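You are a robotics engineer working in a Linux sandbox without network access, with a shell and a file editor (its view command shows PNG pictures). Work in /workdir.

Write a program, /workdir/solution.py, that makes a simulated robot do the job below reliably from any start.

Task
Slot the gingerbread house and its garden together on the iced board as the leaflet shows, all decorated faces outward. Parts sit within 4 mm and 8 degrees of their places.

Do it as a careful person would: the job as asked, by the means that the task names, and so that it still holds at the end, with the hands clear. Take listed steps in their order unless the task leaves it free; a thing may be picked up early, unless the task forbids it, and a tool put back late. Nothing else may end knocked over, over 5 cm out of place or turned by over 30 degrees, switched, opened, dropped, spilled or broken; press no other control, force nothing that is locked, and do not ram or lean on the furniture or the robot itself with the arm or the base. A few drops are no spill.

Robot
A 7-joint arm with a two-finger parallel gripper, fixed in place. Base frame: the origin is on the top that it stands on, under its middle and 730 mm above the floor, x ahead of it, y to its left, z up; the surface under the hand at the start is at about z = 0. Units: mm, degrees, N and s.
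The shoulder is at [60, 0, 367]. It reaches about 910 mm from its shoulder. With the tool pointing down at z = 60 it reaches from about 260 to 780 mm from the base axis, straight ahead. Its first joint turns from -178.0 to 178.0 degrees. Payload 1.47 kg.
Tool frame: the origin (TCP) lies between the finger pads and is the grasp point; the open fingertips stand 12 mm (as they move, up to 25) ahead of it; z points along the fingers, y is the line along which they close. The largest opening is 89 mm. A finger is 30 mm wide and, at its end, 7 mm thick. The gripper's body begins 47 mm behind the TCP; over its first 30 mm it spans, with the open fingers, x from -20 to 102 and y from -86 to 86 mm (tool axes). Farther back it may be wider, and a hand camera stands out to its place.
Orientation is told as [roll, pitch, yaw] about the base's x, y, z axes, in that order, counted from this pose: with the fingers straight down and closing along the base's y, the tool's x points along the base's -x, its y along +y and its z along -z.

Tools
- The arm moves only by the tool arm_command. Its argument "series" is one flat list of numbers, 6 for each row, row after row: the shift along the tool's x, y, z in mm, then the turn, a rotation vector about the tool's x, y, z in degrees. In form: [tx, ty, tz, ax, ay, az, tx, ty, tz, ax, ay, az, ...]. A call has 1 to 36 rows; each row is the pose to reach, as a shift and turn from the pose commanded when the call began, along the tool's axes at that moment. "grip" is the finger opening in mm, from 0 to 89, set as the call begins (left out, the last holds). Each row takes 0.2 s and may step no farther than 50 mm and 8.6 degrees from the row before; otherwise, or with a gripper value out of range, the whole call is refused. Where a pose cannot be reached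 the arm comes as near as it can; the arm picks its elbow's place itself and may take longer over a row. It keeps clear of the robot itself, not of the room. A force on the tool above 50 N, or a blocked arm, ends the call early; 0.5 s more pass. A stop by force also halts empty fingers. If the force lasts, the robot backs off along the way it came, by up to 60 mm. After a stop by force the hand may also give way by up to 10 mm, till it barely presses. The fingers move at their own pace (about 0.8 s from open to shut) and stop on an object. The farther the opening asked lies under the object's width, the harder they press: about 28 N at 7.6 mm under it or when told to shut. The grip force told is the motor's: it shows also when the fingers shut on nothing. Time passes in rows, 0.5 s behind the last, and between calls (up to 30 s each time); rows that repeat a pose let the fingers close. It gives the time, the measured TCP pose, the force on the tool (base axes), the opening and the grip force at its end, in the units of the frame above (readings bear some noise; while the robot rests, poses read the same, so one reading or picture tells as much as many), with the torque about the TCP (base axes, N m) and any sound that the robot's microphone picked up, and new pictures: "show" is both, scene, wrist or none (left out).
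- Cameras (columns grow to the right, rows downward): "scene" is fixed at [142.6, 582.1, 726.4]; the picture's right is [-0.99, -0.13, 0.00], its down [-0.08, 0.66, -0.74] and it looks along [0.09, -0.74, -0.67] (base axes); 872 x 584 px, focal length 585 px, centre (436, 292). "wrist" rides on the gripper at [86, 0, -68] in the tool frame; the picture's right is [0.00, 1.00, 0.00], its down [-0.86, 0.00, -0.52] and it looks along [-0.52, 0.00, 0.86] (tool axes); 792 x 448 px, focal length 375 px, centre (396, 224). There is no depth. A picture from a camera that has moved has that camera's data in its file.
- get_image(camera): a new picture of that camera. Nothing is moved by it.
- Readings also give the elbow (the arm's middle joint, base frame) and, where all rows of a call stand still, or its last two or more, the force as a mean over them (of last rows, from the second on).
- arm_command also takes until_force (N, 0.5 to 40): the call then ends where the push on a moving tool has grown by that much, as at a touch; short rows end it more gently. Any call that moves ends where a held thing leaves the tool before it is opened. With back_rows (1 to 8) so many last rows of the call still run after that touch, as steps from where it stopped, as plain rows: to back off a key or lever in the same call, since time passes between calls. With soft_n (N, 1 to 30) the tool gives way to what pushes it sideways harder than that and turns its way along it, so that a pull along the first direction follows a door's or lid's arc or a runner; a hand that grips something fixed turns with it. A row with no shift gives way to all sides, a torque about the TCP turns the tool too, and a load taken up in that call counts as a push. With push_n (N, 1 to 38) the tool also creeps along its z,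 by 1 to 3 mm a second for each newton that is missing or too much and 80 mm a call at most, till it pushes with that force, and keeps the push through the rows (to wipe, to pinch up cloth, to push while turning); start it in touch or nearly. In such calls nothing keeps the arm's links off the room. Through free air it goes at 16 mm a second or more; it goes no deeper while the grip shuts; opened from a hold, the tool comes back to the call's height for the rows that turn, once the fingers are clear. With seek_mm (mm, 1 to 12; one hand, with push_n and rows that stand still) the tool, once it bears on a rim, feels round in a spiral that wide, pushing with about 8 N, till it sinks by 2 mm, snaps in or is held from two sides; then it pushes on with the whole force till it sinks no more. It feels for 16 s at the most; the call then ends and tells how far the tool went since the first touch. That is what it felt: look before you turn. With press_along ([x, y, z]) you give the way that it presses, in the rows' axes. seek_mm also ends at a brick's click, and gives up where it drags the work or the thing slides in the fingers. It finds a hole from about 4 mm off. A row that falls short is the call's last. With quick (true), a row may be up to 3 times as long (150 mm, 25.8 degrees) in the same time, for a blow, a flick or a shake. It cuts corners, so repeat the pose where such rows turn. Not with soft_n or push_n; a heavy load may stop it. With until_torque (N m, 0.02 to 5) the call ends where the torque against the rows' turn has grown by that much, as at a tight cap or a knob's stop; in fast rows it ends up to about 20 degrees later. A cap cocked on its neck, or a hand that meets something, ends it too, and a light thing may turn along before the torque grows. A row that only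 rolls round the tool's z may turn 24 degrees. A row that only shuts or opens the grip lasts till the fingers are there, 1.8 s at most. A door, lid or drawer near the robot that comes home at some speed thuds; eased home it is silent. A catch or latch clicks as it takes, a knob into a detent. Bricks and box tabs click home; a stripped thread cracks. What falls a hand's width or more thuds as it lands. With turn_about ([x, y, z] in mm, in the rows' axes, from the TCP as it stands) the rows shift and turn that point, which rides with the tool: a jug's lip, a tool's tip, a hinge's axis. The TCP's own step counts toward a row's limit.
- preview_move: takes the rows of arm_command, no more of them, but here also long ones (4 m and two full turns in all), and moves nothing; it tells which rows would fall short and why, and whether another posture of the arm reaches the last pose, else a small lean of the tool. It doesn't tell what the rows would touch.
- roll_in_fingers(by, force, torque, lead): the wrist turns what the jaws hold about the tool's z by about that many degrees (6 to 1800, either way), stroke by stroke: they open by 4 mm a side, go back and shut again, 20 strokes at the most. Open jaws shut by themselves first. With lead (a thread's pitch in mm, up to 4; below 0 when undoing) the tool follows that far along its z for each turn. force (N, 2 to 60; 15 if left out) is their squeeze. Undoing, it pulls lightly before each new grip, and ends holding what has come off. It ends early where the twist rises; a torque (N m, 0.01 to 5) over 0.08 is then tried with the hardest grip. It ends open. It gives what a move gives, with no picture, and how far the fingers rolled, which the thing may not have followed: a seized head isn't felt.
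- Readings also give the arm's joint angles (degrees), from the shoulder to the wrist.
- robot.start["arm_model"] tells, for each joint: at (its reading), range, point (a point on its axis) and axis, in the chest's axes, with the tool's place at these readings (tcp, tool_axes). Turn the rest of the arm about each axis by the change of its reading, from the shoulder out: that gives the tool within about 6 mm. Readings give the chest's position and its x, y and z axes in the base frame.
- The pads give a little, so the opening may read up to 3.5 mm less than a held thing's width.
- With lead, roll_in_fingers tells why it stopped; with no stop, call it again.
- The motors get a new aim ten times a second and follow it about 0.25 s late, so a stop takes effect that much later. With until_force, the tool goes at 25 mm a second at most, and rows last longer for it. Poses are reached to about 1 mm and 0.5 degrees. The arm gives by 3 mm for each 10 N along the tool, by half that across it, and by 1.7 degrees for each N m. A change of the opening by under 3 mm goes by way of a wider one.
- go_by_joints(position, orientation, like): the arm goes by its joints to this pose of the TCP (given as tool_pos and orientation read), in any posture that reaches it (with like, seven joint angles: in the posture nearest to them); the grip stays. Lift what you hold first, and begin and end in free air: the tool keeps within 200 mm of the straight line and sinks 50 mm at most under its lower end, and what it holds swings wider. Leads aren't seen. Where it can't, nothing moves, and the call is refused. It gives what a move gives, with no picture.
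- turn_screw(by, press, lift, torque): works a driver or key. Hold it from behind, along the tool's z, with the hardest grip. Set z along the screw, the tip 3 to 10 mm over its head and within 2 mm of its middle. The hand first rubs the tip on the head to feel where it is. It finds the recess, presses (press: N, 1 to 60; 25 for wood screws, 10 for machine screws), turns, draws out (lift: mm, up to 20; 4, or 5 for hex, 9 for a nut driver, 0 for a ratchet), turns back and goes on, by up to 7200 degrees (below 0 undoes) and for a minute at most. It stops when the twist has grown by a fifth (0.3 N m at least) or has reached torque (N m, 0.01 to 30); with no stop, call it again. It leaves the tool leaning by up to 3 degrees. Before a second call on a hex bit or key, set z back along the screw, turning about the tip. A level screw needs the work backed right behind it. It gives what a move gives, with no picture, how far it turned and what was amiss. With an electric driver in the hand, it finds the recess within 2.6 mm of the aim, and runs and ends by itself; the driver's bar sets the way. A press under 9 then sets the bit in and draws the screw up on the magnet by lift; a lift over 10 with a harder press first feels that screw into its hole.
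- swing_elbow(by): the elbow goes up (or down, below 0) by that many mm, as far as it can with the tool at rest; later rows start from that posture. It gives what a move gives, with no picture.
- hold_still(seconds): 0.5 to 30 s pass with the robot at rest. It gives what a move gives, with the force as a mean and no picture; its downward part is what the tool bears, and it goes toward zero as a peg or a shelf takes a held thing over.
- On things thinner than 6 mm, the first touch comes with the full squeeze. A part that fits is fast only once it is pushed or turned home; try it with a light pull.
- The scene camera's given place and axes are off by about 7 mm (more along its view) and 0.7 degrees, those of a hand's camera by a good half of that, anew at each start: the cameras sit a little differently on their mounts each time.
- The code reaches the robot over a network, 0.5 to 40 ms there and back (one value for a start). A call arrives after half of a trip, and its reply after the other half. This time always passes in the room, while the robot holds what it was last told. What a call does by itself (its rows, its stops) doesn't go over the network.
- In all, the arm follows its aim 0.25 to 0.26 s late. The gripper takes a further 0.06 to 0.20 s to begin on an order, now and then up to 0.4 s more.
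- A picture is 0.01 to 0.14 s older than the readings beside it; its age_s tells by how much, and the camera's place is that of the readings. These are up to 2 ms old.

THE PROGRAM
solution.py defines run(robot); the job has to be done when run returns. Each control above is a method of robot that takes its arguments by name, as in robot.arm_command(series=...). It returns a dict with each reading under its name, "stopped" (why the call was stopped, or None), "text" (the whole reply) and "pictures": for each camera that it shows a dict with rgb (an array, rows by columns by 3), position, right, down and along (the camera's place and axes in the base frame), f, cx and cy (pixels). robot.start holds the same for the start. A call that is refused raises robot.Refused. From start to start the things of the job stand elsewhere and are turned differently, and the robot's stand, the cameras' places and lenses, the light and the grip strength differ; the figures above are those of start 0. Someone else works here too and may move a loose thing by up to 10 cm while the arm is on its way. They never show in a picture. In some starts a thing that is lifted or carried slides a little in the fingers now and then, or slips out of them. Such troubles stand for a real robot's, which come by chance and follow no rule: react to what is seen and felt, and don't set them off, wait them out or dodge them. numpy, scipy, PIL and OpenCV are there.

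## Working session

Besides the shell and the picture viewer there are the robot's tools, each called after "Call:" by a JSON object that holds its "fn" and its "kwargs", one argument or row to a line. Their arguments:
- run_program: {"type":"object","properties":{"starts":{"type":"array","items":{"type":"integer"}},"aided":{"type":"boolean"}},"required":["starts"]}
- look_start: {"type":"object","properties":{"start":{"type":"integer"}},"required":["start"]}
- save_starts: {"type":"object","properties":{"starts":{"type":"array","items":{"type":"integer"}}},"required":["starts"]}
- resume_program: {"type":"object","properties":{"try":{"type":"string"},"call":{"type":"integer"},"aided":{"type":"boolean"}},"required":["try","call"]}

Start 0 reads:
clock: 0.0
tool_pos: [113.2, -455.1, 346.0]
orientation: [0.0, 0.0, 0.0]
contact_force: [0.1, 0.3, -0.9]
ft_torque: [0.0, -0.03, 0.03]
grip_width: 89.1
grip_force: 0.1
joint angles: [-84.3, -2.8, 0.9, 117.0, 0.0, 65.9, 96.6]
elbow: [64.7, -36.5, 663.7]
chest position: [-0.1, 0.0, 367.0]
chest axes: [[1.0, 0.0, 0.0], [0.0, 1.0, 0.0], [0.0, 0.0, 1.0]]
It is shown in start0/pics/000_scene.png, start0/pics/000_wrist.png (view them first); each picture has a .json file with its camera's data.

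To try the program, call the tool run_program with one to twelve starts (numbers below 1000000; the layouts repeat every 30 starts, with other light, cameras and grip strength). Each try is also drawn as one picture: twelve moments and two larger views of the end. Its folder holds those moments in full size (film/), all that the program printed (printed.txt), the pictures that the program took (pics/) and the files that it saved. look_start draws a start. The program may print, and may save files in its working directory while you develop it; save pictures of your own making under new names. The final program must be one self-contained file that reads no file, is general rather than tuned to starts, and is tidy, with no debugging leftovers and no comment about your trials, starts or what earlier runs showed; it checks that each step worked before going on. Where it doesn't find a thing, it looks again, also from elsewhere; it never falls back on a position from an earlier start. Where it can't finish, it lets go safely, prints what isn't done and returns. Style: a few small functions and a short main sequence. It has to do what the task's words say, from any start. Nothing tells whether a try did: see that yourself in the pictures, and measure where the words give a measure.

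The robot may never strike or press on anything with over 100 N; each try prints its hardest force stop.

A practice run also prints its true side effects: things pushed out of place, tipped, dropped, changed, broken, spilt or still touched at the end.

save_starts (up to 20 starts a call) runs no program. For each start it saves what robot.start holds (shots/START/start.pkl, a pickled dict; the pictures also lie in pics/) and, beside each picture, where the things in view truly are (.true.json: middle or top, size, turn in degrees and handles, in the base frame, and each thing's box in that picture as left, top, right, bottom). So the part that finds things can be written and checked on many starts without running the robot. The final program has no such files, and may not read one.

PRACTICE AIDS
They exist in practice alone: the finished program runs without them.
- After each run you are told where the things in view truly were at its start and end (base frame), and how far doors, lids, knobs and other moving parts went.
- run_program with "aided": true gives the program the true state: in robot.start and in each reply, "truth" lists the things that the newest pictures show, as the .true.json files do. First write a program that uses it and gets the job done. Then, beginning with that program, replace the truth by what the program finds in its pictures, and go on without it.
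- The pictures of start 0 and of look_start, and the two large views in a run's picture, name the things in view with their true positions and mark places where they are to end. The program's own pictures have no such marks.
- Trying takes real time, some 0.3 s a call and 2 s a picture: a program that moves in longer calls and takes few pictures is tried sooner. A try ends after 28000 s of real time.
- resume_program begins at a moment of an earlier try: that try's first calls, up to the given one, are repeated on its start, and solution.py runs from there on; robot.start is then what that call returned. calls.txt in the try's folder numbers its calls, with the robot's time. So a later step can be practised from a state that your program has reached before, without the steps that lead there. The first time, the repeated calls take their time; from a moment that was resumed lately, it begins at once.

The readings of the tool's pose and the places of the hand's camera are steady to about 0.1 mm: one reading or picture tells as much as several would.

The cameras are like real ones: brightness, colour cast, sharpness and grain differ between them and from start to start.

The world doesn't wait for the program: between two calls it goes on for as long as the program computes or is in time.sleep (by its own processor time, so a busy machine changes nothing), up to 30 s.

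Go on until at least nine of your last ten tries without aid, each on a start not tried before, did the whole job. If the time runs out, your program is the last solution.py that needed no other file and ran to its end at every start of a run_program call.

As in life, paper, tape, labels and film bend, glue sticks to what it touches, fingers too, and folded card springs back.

```bash
cd /workdir; ls -laR . | head -50; cat start0/pics/*.json; nproc; free -g
```

```text
.:
total 16
drwxr-xr-x  4 agent agent 4096 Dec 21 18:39 .
drwxr-xr-x 22 root  root  4096 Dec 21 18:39 ..
drwxr-xr-x  2 agent agent 4096 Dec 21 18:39 pics
drwxr-xr-x  3 agent agent 4096 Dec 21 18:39 start0

./pics:
total 8
drwxr-xr-x 2 agent agent 4096 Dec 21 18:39 .
drwxr-xr-x 4 agent agent 4096 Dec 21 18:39 ..

./start0:
total 12
drwxr-xr-x 3 agent agent 4096 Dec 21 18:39 .
drwxr-xr-x 4 agent agent 4096 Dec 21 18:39 ..
drwxr-xr-x 2 agent agent 4096 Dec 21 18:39 pics

./start0/pics:
total 1108
drwxr-xr-x 2 agent agent   4096 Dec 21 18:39 .
drwxr-xr-x 3 agent agent   4096 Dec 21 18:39 ..
-rw-r--r-- 1 agent agent    194 Jan  1  1970 000_scene.json
-rw-r--r-- 1 agent agent 695047 Jan  1  1970 000_scene.png
-rw-r--r-- 1 agent agent    191 Jan  1  1970 000_wrist.json
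-rw-r--r-- 1 agent agent 418799 Jan  1  1970 000_wrist.png
{"position": [142.6, 582.1, 726.4], "right": [-0.992, -0.1261, 0.0], "down": [-0.0843, 0.6627, -0.7441], "along": [0.0939, -0.7382, -0.668], "f": 585.4, "cx": 436.0, "cy": 292.0, "age_s": 0.068}{"position": [26.6, -455.2, 413.5], "right": [-0.0016, 1.0, 0.001], "down": [0.8563, 0.0008, 0.5165], "along": [0.5165, 0.0017, -0.8563], "f": 374.6, "cx": 396.0, "cy": 224.0, "age_s": 0.069}2
               total        used        free      shared  buff/cache   available
Mem:               3           0           3           0           0           3
Swap:              0           0           0
```

View /workdir/start0/pics/000_scene.png

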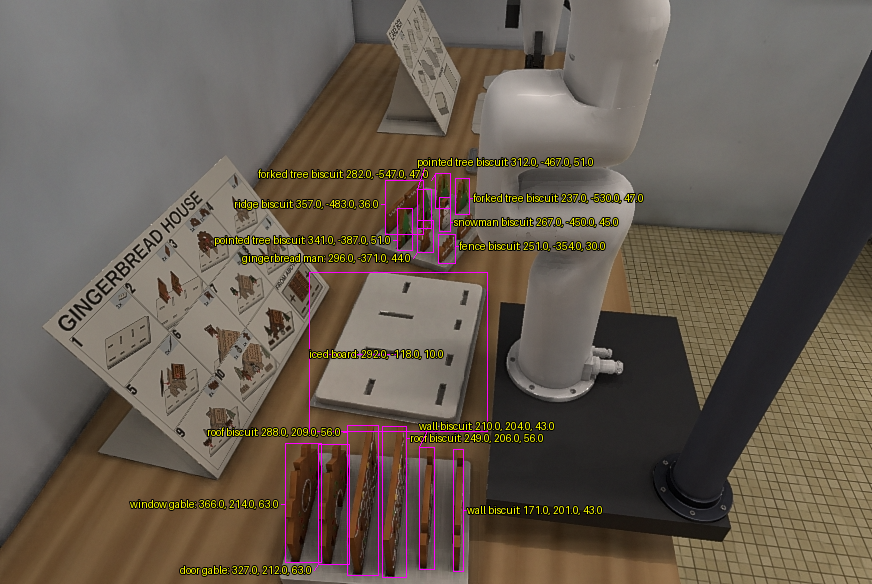

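View /workdir/start0/pics/000_wrist.png

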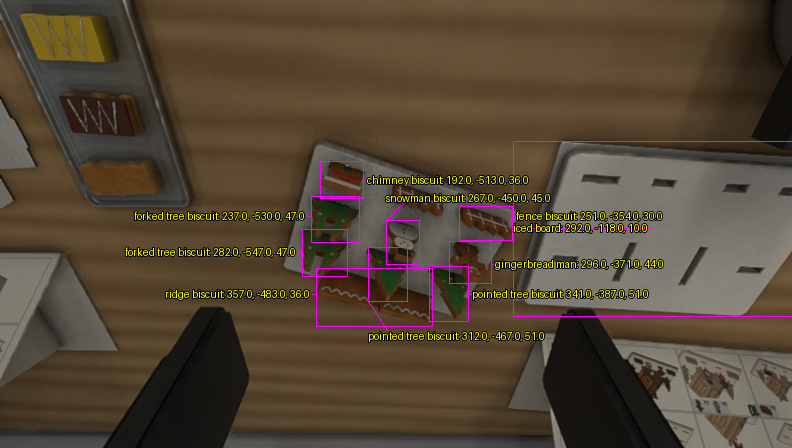

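Call:
{"fn": "save_starts", "kwargs": {
  "starts": [0,1,2,3,4,5,6,7,8,9,10,11,12,13,14,15,16,17,18,19]
}}

```text
shots/0: start.pkl, pics/000_scene.true.json, pics/000_wrist.true.json
shots/1: start.pkl, pics/000_scene.true.json, pics/000_wrist.true.json
shots/2: start.pkl, pics/000_scene.true.json, pics/000_wrist.true.json
shots/3: start.pkl, pics/000_scene.true.json, pics/000_wrist.true.json
shots/4: start.pkl, pics/000_scene.true.json, pics/000_wrist.true.json
shots/5: start.pkl, pics/000_scene.true.json, pics/000_wrist.true.json
shots/6: start.pkl, pics/000_scene.true.json, pics/000_wrist.true.json
shots/7: start.pkl, pics/000_scene.true.json, pics/000_wrist.true.json
shots/8: start.pkl, pics/000_scene.true.json, pics/000_wrist.true.json
shots/9: start.pkl, pics/000_scene.true.json, pics/000_wrist.true.json
shots/10: start.pkl, pics/000_scene.true.json, pics/000_wrist.true.json
shots/11: start.pkl, pics/000_scene.true.json, pics/000_wrist.true.json
shots/12: start.pkl, pics/000_scene.true.json, pics/000_wrist.true.json
shots/13: start.pkl, pics/000_scene.true.json, pics/000_wrist.true.json
shots/14: start.pkl, pics/000_scene.true.json, pics/000_wrist.true.json
shots/15: start.pkl, pics/000_scene.true.json, pics/000_wrist.true.json
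shots/16: start.pkl, pics/000_scene.true.json, pics/000_wrist.true.json
shots/17: start.pkl, pics/000_scene.true.json, pics/000_wrist.true.json
shots/18: start.pkl, pics/000_scene.true.json, pics/000_wrist.true.json
shots/19: start.pkl, pics/000_scene.true.json, pics/000_wrist.true.json
```

Call:
{"fn": "save_starts", "kwargs": {
  "starts": [20,21,22,23,24,25,26,27,28,29]
}}

```text
shots/20: start.pkl, pics/000_scene.true.json, pics/000_wrist.true.json
shots/21: start.pkl, pics/000_scene.true.json, pics/000_wrist.true.json
shots/22: start.pkl, pics/000_scene.true.json, pics/000_wrist.true.json
shots/23: start.pkl, pics/000_scene.true.json, pics/000_wrist.true.json
shots/24: start.pkl, pics/000_scene.true.json, pics/000_wrist.true.json
shots/25: start.pkl, pics/000_scene.true.json, pics/000_wrist.true.json
shots/26: start.pkl, pics/000_scene.true.json, pics/000_wrist.true.json
shots/27: start.pkl, pics/000_scene.true.json, pics/000_wrist.true.json
shots/28: start.pkl, pics/000_scene.true.json, pics/000_wrist.true.json
shots/29: start.pkl, pics/000_scene.true.json, pics/000_wrist.true.json
```

```bash
cd /workdir; ls -R shots/0; cat shots/0/pics/000_scene.true.json; echo; cat shots/0/pics/000_wrist.true.json; python3 -c "
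import pickle
d=pickle.load(open('shots/0/start.pkl','rb'))
for k,v in d.items():
    if k!='pictures': print(k,v)
"; python3 -V; pip list 2>/dev/null
```

```text
shots/0:
pics
start.pkl

shots/0/pics:
000_scene.json
000_scene.png
000_scene.true.json
000_wrist.json
000_wrist.png
000_wrist.true.json
{"time_s": 0.0, "things": [{"name": "iced board", "centre": [292.0, -118.0, 10.0], "size": [330.0, 235.0, 19.0], "yaw": -94.0, "tilt": 0, "foot_top_z": [0.0, 19.0], "box": [309, 272, 487, 431]}, {"name": "ridge biscuit", "centre": [357.0, -483.0, 36.0], "size": [150.0, 8.0, 60.0], "yaw": -110.0, "tilt": 0, "foot_top_z": [6.0, 66.0], "box": [385, 180, 423, 234]}, {"name": "door gable", "centre": [327.0, 212.0, 63.0], "size": [130.0, 8.0, 114.0], "yaw": -86.0, "tilt": 0, "foot_top_z": [6.0, 120.0], "box": [318, 444, 349, 564]}, {"name": "window gable", "centre": [366.0, 214.0, 63.0], "size": [130.0, 8.0, 114.0], "yaw": -86.0, "tilt": 0, "foot_top_z": [6.0, 120.0], "box": [285, 443, 321, 562]}, {"name": "chimney biscuit", "centre": [192.0, -513.0, 36.0], "size": [42.0, 8.0, 60.0], "yaw": -110.0, "tilt": 0, "foot_top_z": [6.0, 66.0]}, {"name": "gingerbread man", "centre": [296.0, -371.0, 44.0], "size": [51.0, 8.0, 76.0], "yaw": -110.0, "tilt": 0, "foot_top_z": [6.0, 82.0], "box": [417, 220, 433, 252]}, {"name": "snowman biscuit", "centre": [267.0, -450.0, 45.0], "size": [40.0, 8.0, 78.0], "yaw": -110.0, "tilt": 0, "foot_top_z": [6.0, 84.0], "box": [439, 197, 450, 231]}, {"name": "wall biscuit", "centre": [171.0, 201.0, 43.0], "size": [130.0, 8.0, 71.0], "yaw": -86.0, "tilt": 0, "foot_top_z": [7.0, 78.0], "box": [453, 449, 463, 571]}, {"name": "roof biscuit", "centre": [249.0, 206.0, 56.0], "size": [150.0, 8.0, 100.0], "yaw": -86.0, "tilt": 0, "foot_top_z": [6.0, 106.0], "box": [382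, 426, 406, 577]}, {"name": "forked tree biscuit", "centre": [237.0, -530.0, 47.0], "size": [56.0, 8.0, 79.0], "yaw": -110.0, "tilt": 0, "foot_top_z": [7.0, 86.0], "box": [455, 178, 469, 214]}, {"name": "pointed tree biscuit", "centre": [341.0, -387.0, 51.0], "size": [56.0, 8.0, 90.0], "yaw": -110.0, "tilt": 0, "foot_top_z": [6.0, 96.0], "box": [397, 208, 412, 250]}, {"name": "fence biscuit", "centre": [251.0, -354.0, 30.0], "size": [60.0, 8.0, 46.0], "yaw": -110.0, "tilt": 0, "foot_top_z": [7.0, 53.0], "box": [438, 234, 455, 263]}, {"name": "wall biscuit", "centre": [210.0, 204.0, 43.0], "size": [130.0, 8.0, 71.0], "yaw": -86.0, "tilt": 0, "foot_top_z": [7.0, 78.0], "box": [419, 447, 434, 569]}, {"name": "roof biscuit", "centre": [288.0, 209.0, 56.0], "size": [150.0, 8.0, 100.0], "yaw": -86.0, "tilt": 0, "foot_top_z": [6.0, 106.0], "box": [347, 425, 378, 575]}, {"name": "forked tree biscuit", "centre": [282.0, -547.0, 47.0], "size": [56.0, 8.0, 79.0], "yaw": -110.0, "tilt": 0, "foot_top_z": [7.0, 86.0], "box": [435, 173, 450, 208]}, {"name": "pointed tree biscuit", "centre": [312.0, -467.0, 51.0], "size": [56.0, 8.0, 90.0], "yaw": -110.0, "tilt": 0, "foot_top_z": [6.0, 96.0], "box": [417, 189, 431, 228]}]}
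{"time_s": 0.0, "things": [{"name": "iced board", "centre": [292.0, -118.0, 10.0], "size": [330.0, 235.0, 19.0], "yaw": -94.0, "tilt": 0, "foot_top_z": [0.0, 19.0], "box": [513, 141, 792, 316]}, {"name": "ridge biscuit", "centre": [357.0, -483.0, 36.0], "size": [150.0, 8.0, 60.0], "yaw": -110.0, "tilt": 0, "foot_top_z": [6.0, 66.0], "box": [316, 268, 432, 326]}, {"name": "door gable", "centre": [327.0, 212.0, 63.0], "size": [130.0, 8.0, 114.0], "yaw": -86.0, "tilt": 0, "foot_top_z": [6.0, 120.0]}, {"name": "window gable", "centre": [366.0, 214.0, 63.0], "size": [130.0, 8.0, 114.0], "yaw": -86.0, "tilt": 0, "foot_top_z": [6.0, 120.0]}, {"name": "chimney biscuit", "centre": [192.0, -513.0, 36.0], "size": [42.0, 8.0, 60.0], "yaw": -110.0, "tilt": 0, "foot_top_z": [6.0, 66.0], "box": [320, 161, 363, 198]}, {"name": "gingerbread man", "centre": [296.0, -371.0, 44.0], "size": [51.0, 8.0, 76.0], "yaw": -110.0, "tilt": 0, "foot_top_z": [6.0, 82.0], "box": [449, 241, 491, 283]}, {"name": "snowman biscuit", "centre": [267.0, -450.0, 45.0], "size": [40.0, 8.0, 78.0], "yaw": -110.0, "tilt": 0, "foot_top_z": [6.0, 84.0], "box": [386, 220, 419, 264]}, {"name": "wall biscuit", "centre": [171.0, 201.0, 43.0], "size": [130.0, 8.0, 71.0], "yaw": -86.0, "tilt": 0, "foot_top_z": [7.0, 78.0]}, {"name": "roof biscuit", "centre": [249.0, 206.0, 56.0], "size": [150.0, 8.0, 100.0], "yaw": -86.0, "tilt": 0, "foot_top_z": [6.0, 106.0]}, {"name": "forked tree biscuit", "centre": [237.0, -530.0, 47.0], "size": [56.0, 8.0, 79.0], "yaw": -110.0, "tilt": 0, "foot_top_z": [7.0, 86.0], "box": [311, 196, 359, 242]}, {"name": "pointed tree biscuit", "centre": [341.0, -387.0, 51.0], "size": [56.0, 8.0, 90.0], "yaw": -110.0, "tilt": 0, "foot_top_z": [6.0, 96.0], "box": [429, 266, 468, 321]}, {"name": "fence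 biscuit", "centre": [251.0, -354.0, 30.0], "size": [60.0, 8.0, 46.0], "yaw": -110.0, "tilt": 0, "foot_top_z": [7.0, 53.0], "box": [459, 206, 512, 240]}, {"name": "wall biscuit", "centre": [210.0, 204.0, 43.0], "size": [130.0, 8.0, 71.0], "yaw": -86.0, "tilt": 0, "foot_top_z": [7.0, 78.0]}, {"name": "roof biscuit", "centre": [288.0, 209.0, 56.0], "size": [150.0, 8.0, 100.0], "yaw": -86.0, "tilt": 0, "foot_top_z": [6.0, 106.0]}, {"name": "forked tree biscuit", "centre": [282.0, -547.0, 47.0], "size": [56.0, 8.0, 79.0], "yaw": -110.0, "tilt": 0, "foot_top_z": [7.0, 86.0], "box": [302, 229, 347, 276]}, {"name": "pointed tree biscuit", "centre": [312.0, -467.0, 51.0], "size": [56.0, 8.0, 90.0], "yaw": -110.0, "tilt": 0, "foot_top_z": [6.0, 96.0], "box": [368, 247, 407, 301]}]}stopped None
text clock: 0.0
tool_pos: [113.2, -455.1, 346.0]
orientation: [0.0, 0.0, 0.0]
contact_force: [0.1, 0.3, -0.9]
ft_torque: [0.0, -0.03, 0.03]
grip_width: 89.1
grip_force: 0.1
joint angles: [-84.3, -2.8, 0.9, 117.0, 0.0, 65.9, 96.6]
elbow: [64.7, -36.5, 663.7]
chest position: [-0.1, 0.0, 367.0]
chest axes: [[1.0, 0.0, 0.0], [0.0, 1.0, 0.0], [0.0, 0.0, 1.0]]
clock 0.0
tool_pos [113.2, -455.1, 346.0]
orientation [0.0, 0.0, 0.0]
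contact_force [0.1, 0.3, -0.9]
ft_torque [0.0, -0.03, 0.03]
grip_width 89.1
grip_force 0.1
joint angles [-84.3, -2.8, 0.9, 117.0, 0.0, 65.9, 96.6]
elbow [64.7, -36.5, 663.7]
chest position [-0.1, 0.0, 367.0]
chest axes [[1.0, 0.0, 0.0], [0.0, 1.0, 0.0], [0.0, 0.0, 1.0]]
arm_model {'at': [-84.28, -2.85, 0.94, 116.99, 0.05, 65.85, 96.63], 'range': [[-175.0, 175.0], [-116.0, 118.0], [-175.0, 175.0], [-3.0, 181.0], [-175.0, 175.0], [-95.0, 178.0], [-175.0, 175.0]], 'point': [[60.0, 0.0, 0.0], [60.0, 0.0, 0.0], [58.5, 14.5, 292.7], [64.6, -37.6, 295.3], [104.5, -379.5, 225.9], [104.5, -379.5, 225.9], [113.2, -455.0, 128.9]], 'axis': [[0.0, 0.0, 1.0], [0.995, 0.0996, 0.0], [-0.005, 0.0494, 0.9988], [0.9933, 0.1159, -0.0008], [0.1054, -0.9064, -0.4091], [0.9933, 0.1156, -0.0001], [-0.0001, -0.0001, -1.0]], 'slides': [False, False, False, False, False, False, False], 'tcp': [113.2, -455.0, -20.9], 'tool_axes': [[-1.0, -0.0001, 0.0001], [-0.0001, 1.0, -0.0001], [-0.0001, -0.0001, -1.0]]}
Python 3.13.15
```

```bash
cd /workdir; python3 -c "
import json
for s in range(30):
    d=json.load(open(f'shots/{s}/pics/000_scene.true.json'))
    c=json.load(open(f'shots/{s}/pics/000_scene.json'))
    print('---',s,c['position'],c['f'],len(d['things']))
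    for t in d['things']:
        if s<3 or t['name'] in('iced board','door gable','ridge biscuit'): print('  ',t['name'],t['centre'],t['size'],t['yaw'],t['tilt'],t['foot_top_z'])
"
python3 -c "
import numpy,scipy,cv2,PIL;print(numpy.__version__,scipy.__version__,cv2.__version__,PIL.__version__)"
python3 -c "import matplotlib" ; python3 -c "import numba"; which gcc g++
```

```text
--- 0 [142.6, 582.1, 726.4] 585.4 16
   iced board [292.0, -118.0, 10.0] [330.0, 235.0, 19.0] -94.0 0 [0.0, 19.0]
   ridge biscuit [357.0, -483.0, 36.0] [150.0, 8.0, 60.0] -110.0 0 [6.0, 66.0]
   door gable [327.0, 212.0, 63.0] [130.0, 8.0, 114.0] -86.0 0 [6.0, 120.0]
   window gable [366.0, 214.0, 63.0] [130.0, 8.0, 114.0] -86.0 0 [6.0, 120.0]
   chimney biscuit [192.0, -513.0, 36.0] [42.0, 8.0, 60.0] -110.0 0 [6.0, 66.0]
   gingerbread man [296.0, -371.0, 44.0] [51.0, 8.0, 76.0] -110.0 0 [6.0, 82.0]
   snowman biscuit [267.0, -450.0, 45.0] [40.0, 8.0, 78.0] -110.0 0 [6.0, 84.0]
   wall biscuit [171.0, 201.0, 43.0] [130.0, 8.0, 71.0] -86.0 0 [7.0, 78.0]
   roof biscuit [249.0, 206.0, 56.0] [150.0, 8.0, 100.0] -86.0 0 [6.0, 106.0]
   forked tree biscuit [237.0, -530.0, 47.0] [56.0, 8.0, 79.0] -110.0 0 [7.0, 86.0]
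   pointed tree biscuit [341.0, -387.0, 51.0] [56.0, 8.0, 90.0] -110.0 0 [6.0, 96.0]
   fence biscuit [251.0, -354.0, 30.0] [60.0, 8.0, 46.0] -110.0 0 [7.0, 53.0]
   wall biscuit [210.0, 204.0, 43.0] [130.0, 8.0, 71.0] -86.0 0 [7.0, 78.0]
   roof biscuit [288.0, 209.0, 56.0] [150.0, 8.0, 100.0] -86.0 0 [6.0, 106.0]
   forked tree biscuit [282.0, -547.0, 47.0] [56.0, 8.0, 79.0] -110.0 0 [7.0, 86.0]
   pointed tree biscuit [312.0, -467.0, 51.0] [56.0, 8.0, 90.0] -110.0 0 [6.0, 96.0]
--- 1 [-663.1, -784.4, 1383.4] 802.3 16
   iced board [278.0, 28.0, 10.0] [330.0, 235.0, 19.0] -88.0 0 [0.0, 19.0]
   ridge biscuit [276.0, -286.0, 36.0] [150.0, 8.0, 60.0] -87.0 0 [6.0, 66.0]
   door gable [291.0, 312.0, 63.0] [130.0, 8.0, 114.0] -92.0 0 [6.0, 120.0]
   chimney biscuit [137.0, -380.0, 36.0] [42.0, 8.0, 60.0] -87.0 0 [6.0, 66.0]
   gingerbread man [175.0, -207.0, 44.0] [51.0, 8.0, 76.0] -87.0 0 [6.0, 82.0]
   snowman biscuit [180.0, -292.0, 45.0] [40.0, 8.0, 78.0] -87.0 0 [6.0, 84.0]
   wall biscuit [135.0, 317.0, 43.0] [130.0, 8.0, 71.0] -92.0 0 [7.0, 78.0]
   roof biscuit [213.0, 314.0, 56.0] [150.0, 8.0, 100.0] -92.0 0 [6.0, 106.0]
   forked tree biscuit [185.0, -377.0, 47.0] [56.0, 8.0, 79.0] -87.0 0 [7.0, 86.0]
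   pointed tree biscuit [223.0, -204.0, 51.0] [56.0, 8.0, 90.0] -87.0 0 [6.0, 96.0]
   fence biscuit [127.0, -210.0, 30.0] [60.0, 8.0, 46.0] -87.0 0 [7.0, 53.0]
   wall biscuit [174.0, 316.0, 43.0] [130.0, 8.0, 71.0] -92.0 0 [7.0, 78.0]
   roof biscuit [252.0, 313.0, 56.0] [150.0, 8.0, 100.0] -92.0 0 [6.0, 106.0]
   forked tree biscuit [233.0, -374.0, 47.0] [56.0, 8.0, 79.0] -87.0 0 [7.0, 86.0]
   pointed tree biscuit [228.0, -289.0, 51.0] [56.0, 8.0, 90.0] -87.0 0 [6.0, 96.0]
   fence biscuit [132.0, -295.0, 30.0] [60.0, 8.0, 46.0] -87.0 0 [7.0, 53.0]
--- 2 [12.2, 643.9, 759.3] 565.4 16
   iced board [282.0, 51.0, 10.0] [330.0, 235.0, 19.0] -87.0 0 [0.0, 19.0]
   ridge biscuit [417.0, -303.0, 36.0] [150.0, 8.0, 60.0] -79.0 0 [6.0, 66.0]
   door gable [296.0, 334.0, 63.0] [130.0, 8.0, 114.0] -87.0 0 [6.0, 120.0]
   window gable [334.0, 336.0, 63.0] [130.0, 8.0, 114.0] -87.0 0 [6.0, 120.0]
   chimney biscuit [291.0, -413.0, 36.0] [42.0, 8.0, 60.0] -79.0 0 [6.0, 66.0]
   gingerbread man [307.0, -237.0, 44.0] [51.0, 8.0, 76.0] -79.0 0 [6.0, 82.0]
   snowman biscuit [323.0, -320.0, 45.0] [40.0, 8.0, 78.0] -79.0 0 [6.0, 84.0]
   wall biscuit [140.0, 326.0, 43.0] [130.0, 8.0, 71.0] -87.0 0 [7.0, 78.0]
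   roof biscuit [218.0, 330.0, 56.0] [150.0, 8.0, 100.0] -87.0 0 [6.0, 106.0]
   forked tree biscuit [339.0, -404.0, 47.0] [56.0, 8.0, 79.0] -79.0 0 [7.0, 86.0]
   pointed tree biscuit [354.0, -228.0, 51.0] [56.0, 8.0, 90.0] -79.0 0 [6.0, 96.0]
   fence biscuit [260.0, -246.0, 30.0] [60.0, 8.0, 46.0] -79.0 0 [7.0, 53.0]
   wall biscuit [179.0, 328.0, 43.0] [130.0, 8.0, 71.0] -87.0 0 [7.0, 78.0]
   roof biscuit [257.0, 332.0, 56.0] [150.0, 8.0, 100.0] -87.0 0 [6.0, 106.0]
   forked tree biscuit [386.0, -395.0, 47.0] [56.0, 8.0, 79.0] -79.0 0 [7.0, 86.0]
   pointed tree biscuit [370.0, -312.0, 51.0] [56.0, 8.0, 90.0] -79.0 0 [6.0, 96.0]
--- 3 [39.2, -812.4, 620.3] 614.3 16
   iced board [279.0, 40.0, 10.0] [330.0, 235.0, 19.0] -98.0 0 [0.0, 19.0]
   ridge biscuit [298.0, -321.0, 36.0] [150.0, 8.0, 60.0] -82.0 0 [6.0, 66.0]
   door gable [286.0, 350.0, 63.0] [130.0, 8.0, 114.0] -89.0 0 [6.0, 120.0]
--- 4 [-169.7, 646.6, 872.5] 619.5 16
   iced board [248.0, 240.0, 10.0] [330.0, 235.0, 19.0] -88.0 0 [0.0, 19.0]
   ridge biscuit [386.0, -117.0, 36.0] [150.0, 8.0, 60.0] -104.0 0 [6.0, 66.0]
   door gable [328.0, 560.0, 63.0] [130.0, 8.0, 114.0] -90.0 0 [6.0, 120.0]
--- 5 [82.7, -809.5, 667.1] 597.0 16
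   iced board [264.0, 34.0, 10.0] [330.0, 235.0, 19.0] -99.0 0 [0.0, 19.0]
   ridge biscuit [295.0, -304.0, 36.0] [150.0, 8.0, 60.0] -73.0 0 [6.0, 66.0]
   door gable [339.0, 362.0, 63.0] [130.0, 8.0, 114.0] -79.0 0 [6.0, 120.0]
--- 6 [-440.6, 1125.9, 1350.0] 802.3 16
   iced board [251.0, 251.0, 10.0] [330.0, 235.0, 19.0] -88.0 0 [0.0, 19.0]
   ridge biscuit [393.0, -129.0, 36.0] [150.0, 8.0, 60.0] -101.0 0 [6.0, 66.0]
   door gable [363.0, 533.0, 63.0] [130.0, 8.0, 114.0] -93.0 0 [6.0, 120.0]
--- 7 [-205.1, 860.4, 678.6] 648.2 16
   iced board [262.0, 235.0, 10.0] [330.0, 235.0, 19.0] -98.0 0 [0.0, 19.0]
   ridge biscuit [324.0, -82.0, 36.0] [150.0, 8.0, 60.0] -67.0 0 [6.0, 66.0]
   door gable [282.0, 534.0, 63.0] [130.0, 8.0, 114.0] -103.0 0 [6.0, 120.0]
--- 8 [-467.8, 1045.3, 932.7] 802.3 16
   iced board [252.0, 331.0, 10.0] [330.0, 235.0, 19.0] -83.0 0 [0.0, 19.0]
   ridge biscuit [373.0, 4.0, 36.0] [150.0, 8.0, 60.0] -76.0 0 [6.0, 66.0]
   door gable [305.0, 662.0, 63.0] [130.0, 8.0, 114.0] -93.0 0 [6.0, 120.0]
--- 9 [444.0, 826.1, 1151.0] 778.4 16
   iced board [445.0, -168.0, 10.0] [330.0, 235.0, 19.0] 137.0 0 [0.0, 19.0]
   ridge biscuit [244.0, 142.0, 36.0] [150.0, 8.0, 60.0] 116.0 0 [6.0, 66.0]
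   door gable [652.0, -374.0, 63.0] [130.0, 8.0, 114.0] 127.0 0 [6.0, 120.0]
--- 10 [175.8, 824.6, 380.9] 802.3 16
   iced board [260.0, -67.0, 10.0] [330.0, 235.0, 19.0] -87.0 0 [0.0, 19.0]
   ridge biscuit [290.0, -390.0, 36.0] [150.0, 8.0, 60.0] -63.0 0 [6.0, 66.0]
   door gable [313.0, 245.0, 63.0] [130.0, 8.0, 114.0] -89.0 0 [6.0, 120.0]
--- 11 [121.2, -807.7, 756.5] 639.9 16
   iced board [271.0, 43.0, 10.0] [330.0, 235.0, 19.0] -83.0 0 [0.0, 19.0]
   ridge biscuit [211.0, -325.0, 36.0] [150.0, 8.0, 60.0] -98.0 0 [6.0, 66.0]
   door gable [249.0, 337.0, 63.0] [130.0, 8.0, 114.0] -90.0 0 [6.0, 120.0]
--- 12 [29.3, 798.9, 847.4] 533.8 16
   iced board [267.0, 221.0, 10.0] [330.0, 235.0, 19.0] -89.0 0 [0.0, 19.0]
   ridge biscuit [342.0, -138.0, 36.0] [150.0, 8.0, 60.0] -110.0 0 [6.0, 66.0]
   door gable [235.0, 546.0, 63.0] [130.0, 8.0, 114.0] -88.0 0 [6.0, 120.0]
--- 13 [754.9, 1036.9, 1533.8] 802.3 16
   iced board [500.0, 93.0, 10.0] [330.0, 235.0, 19.0] -135.0 0 [0.0, 19.0]
   ridge biscuit [313.0, -160.0, 36.0] [150.0, 8.0, 60.0] -110.0 0 [6.0, 66.0]
   door gable [717.0, 332.0, 63.0] [130.0, 8.0, 114.0] -116.0 0 [6.0, 120.0]
--- 14 [69.1, 460.0, 1010.6] 617.8 16
   iced board [241.0, 220.0, 10.0] [330.0, 235.0, 19.0] -91.0 0 [0.0, 19.0]
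   ridge biscuit [395.0, -92.0, 36.0] [150.0, 8.0, 60.0] -90.0 0 [6.0, 66.0]
   door gable [386.0, 526.0, 63.0] [130.0, 8.0, 114.0] -98.0 0 [6.0, 120.0]
--- 15 [173.0, 876.4, 665.1] 728.3 16
   iced board [297.0, 142.0, 10.0] [330.0, 235.0, 19.0] -86.0 0 [0.0, 19.0]
   ridge biscuit [278.0, -229.0, 36.0] [150.0, 8.0, 60.0] -102.0 0 [6.0, 66.0]
   door gable [283.0, 438.0, 63.0] [130.0, 8.0, 114.0] -86.0 0 [6.0, 120.0]
--- 16 [2.1, -726.9, 755.2] 603.8 16
   iced board [292.0, 47.0, 10.0] [330.0, 235.0, 19.0] -88.0 0 [0.0, 19.0]
   ridge biscuit [230.0, -322.0, 36.0] [150.0, 8.0, 60.0] -104.0 0 [6.0, 66.0]
   door gable [249.0, 325.0, 63.0] [130.0, 8.0, 114.0] -95.0 0 [6.0, 120.0]
--- 17 [840.0, 685.1, 609.9] 615.7 16
   iced board [405.0, 73.0, 10.0] [330.0, 235.0, 19.0] -139.0 0 [0.0, 19.0]
   ridge biscuit [287.0, -291.0, 36.0] [150.0, 8.0, 60.0] -119.0 0 [6.0, 66.0]
   door gable [689.0, 231.0, 63.0] [130.0, 8.0, 114.0] -135.0 0 [6.0, 120.0]
--- 18 [-215.9, -888.0, 327.4] 802.3 16
   iced board [260.0, -50.0, 10.0] [330.0, 235.0, 19.0] -94.0 0 [0.0, 19.0]
   ridge biscuit [355.0, -387.0, 36.0] [150.0, 8.0, 60.0] -69.0 0 [6.0, 66.0]
   door gable [376.0, 246.0, 63.0] [130.0, 8.0, 114.0] -85.0 0 [6.0, 120.0]
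--- 19 [-130.2, 816.5, 751.2] 619.2 16
   iced board [312.0, 243.0, 10.0] [330.0, 235.0, 19.0] -87.0 0 [0.0, 19.0]
   ridge biscuit [342.0, -93.0, 36.0] [150.0, 8.0, 60.0] -94.0 0 [6.0, 66.0]
   door gable [289.0, 549.0, 63.0] [130.0, 8.0, 114.0] -90.0 0 [6.0, 120.0]
--- 20 [-185.0, 817.7, 1190.7] 802.3 16
   iced board [253.0, 230.0, 10.0] [330.0, 235.0, 19.0] -84.0 0 [0.0, 19.0]
   ridge biscuit [359.0, -170.0, 36.0] [150.0, 8.0, 60.0] -120.0 0 [6.0, 66.0]
   door gable [262.0, 520.0, 63.0] [130.0, 8.0, 114.0] -90.0 0 [6.0, 120.0]
--- 21 [-107.3, -876.8, 682.3] 657.8 16
   iced board [263.0, -123.0, 10.0] [330.0, 235.0, 19.0] -86.0 0 [0.0, 19.0]
   ridge biscuit [380.0, -481.0, 36.0] [150.0, 8.0, 60.0] -92.0 0 [6.0, 66.0]
   door gable [398.0, 158.0, 63.0] [130.0, 8.0, 114.0] -94.0 0 [6.0, 120.0]
--- 22 [-50.5, 698.1, 833.2] 567.2 16
   iced board [268.0, 123.0, 10.0] [330.0, 235.0, 19.0] -88.0 0 [0.0, 19.0]
   ridge biscuit [284.0, -205.0, 36.0] [150.0, 8.0, 60.0] -74.0 0 [6.0, 66.0]
   door gable [309.0, 418.0, 63.0] [130.0, 8.0, 114.0] -105.0 0 [6.0, 120.0]
--- 23 [-285.5, -1031.2, 879.9] 802.3 16
   iced board [270.0, -68.0, 10.0] [330.0, 235.0, 19.0] -96.0 0 [0.0, 19.0]
   ridge biscuit [306.0, -407.0, 36.0] [150.0, 8.0, 60.0] -98.0 0 [6.0, 66.0]
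   door gable [401.0, 239.0, 63.0] [130.0, 8.0, 114.0] -86.0 0 [6.0, 120.0]
--- 24 [12.9, 803.5, 894.0] 528.3 16
   iced board [266.0, 342.0, 10.0] [330.0, 235.0, 19.0] -86.0 0 [0.0, 19.0]
   ridge biscuit [404.0, -7.0, 36.0] [150.0, 8.0, 60.0] -86.0 0 [6.0, 66.0]
   door gable [271.0, 638.0, 63.0] [130.0, 8.0, 114.0] -83.0 0 [6.0, 120.0]
--- 25 [-499.2, 666.0, 1563.5] 802.3 16
   iced board [261.0, -4.0, 10.0] [330.0, 235.0, 19.0] -85.0 0 [0.0, 19.0]
   ridge biscuit [213.0, -325.0, 36.0] [150.0, 8.0, 60.0] -79.0 0 [6.0, 66.0]
   door gable [318.0, 304.0, 63.0] [130.0, 8.0, 114.0] -88.0 0 [6.0, 120.0]
--- 26 [-15.4, -824.4, 893.9] 505.9 16
   iced board [291.0, -261.0, 10.0] [330.0, 235.0, 19.0] -86.0 0 [0.0, 19.0]
   ridge biscuit [285.0, -595.0, 36.0] [150.0, 8.0, 60.0] -74.0 0 [6.0, 66.0]
   door gable [387.0, 64.0, 63.0] [130.0, 8.0, 114.0] -86.0 0 [6.0, 120.0]
--- 27 [-83.7, -778.9, 686.6] 598.1 16
   iced board [280.0, -9.0, 10.0] [330.0, 235.0, 19.0] -94.0 0 [0.0, 19.0]
   ridge biscuit [298.0, -356.0, 36.0] [150.0, 8.0, 60.0] -77.0 0 [6.0, 66.0]
   door gable [303.0, 300.0, 63.0] [130.0, 8.0, 114.0] -95.0 0 [6.0, 120.0]
--- 28 [-66.0, 672.2, 1221.0] 802.3 16
   iced board [309.0, -15.0, 10.0] [330.0, 235.0, 19.0] -89.0 0 [0.0, 19.0]
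   ridge biscuit [372.0, -336.0, 36.0] [150.0, 8.0, 60.0] -59.0 0 [6.0, 66.0]
   door gable [246.0, 284.0, 63.0] [130.0, 8.0, 114.0] -98.0 0 [6.0, 120.0]
--- 29 [-125.7, 582.1, 929.0] 507.5 16
   iced board [311.0, 239.0, 10.0] [330.0, 235.0, 19.0] -87.0 0 [0.0, 19.0]
   ridge biscuit [348.0, -108.0, 36.0] [150.0, 8.0, 60.0] -65.0 0 [6.0, 66.0]
   door gable [262.0, 544.0, 63.0] [130.0, 8.0, 114.0] -82.0 0 [6.0, 120.0]
2.3.5 1.16.1 4.12.0 12.3.0Traceback (most recent call last):
  File "<string>", line 1, in <module>
    import matplotlib
ModuleNotFoundError: No module named 'matplotlib'
Traceback (most recent call last):
  File "<string>", line 1, in <module>
    import numba
ModuleNotFoundError: No module named 'numba'
which: no gcc in (/usr/local/sbin:/usr/local/bin:/usr/sbin:/usr/bin:/sbin:/bin)
which: no g++ in (/usr/local/sbin:/usr/local/bin:/usr/sbin:/usr/bin:/sbin:/bin)
```

```bash
cd /workdir; mkdir -p v; python3 -c "
import cv2,numpy as np
for k in range(5):
    ims=[cv2.imread(f'shots/{s}/pics/000_scene.png') for s in range(6*k,6*k+6)]
    for i,im in enumerate(ims): cv2.putText(im,str(6*k+i),(10,30),0,1,(0,255,255),2)
    cv2.imwrite(f'v/sc{k}.png',np.vstack([np.hstack(ims[2*j:2*j+2]) for j in range(3)]))
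"
```

```text
(no output)
```

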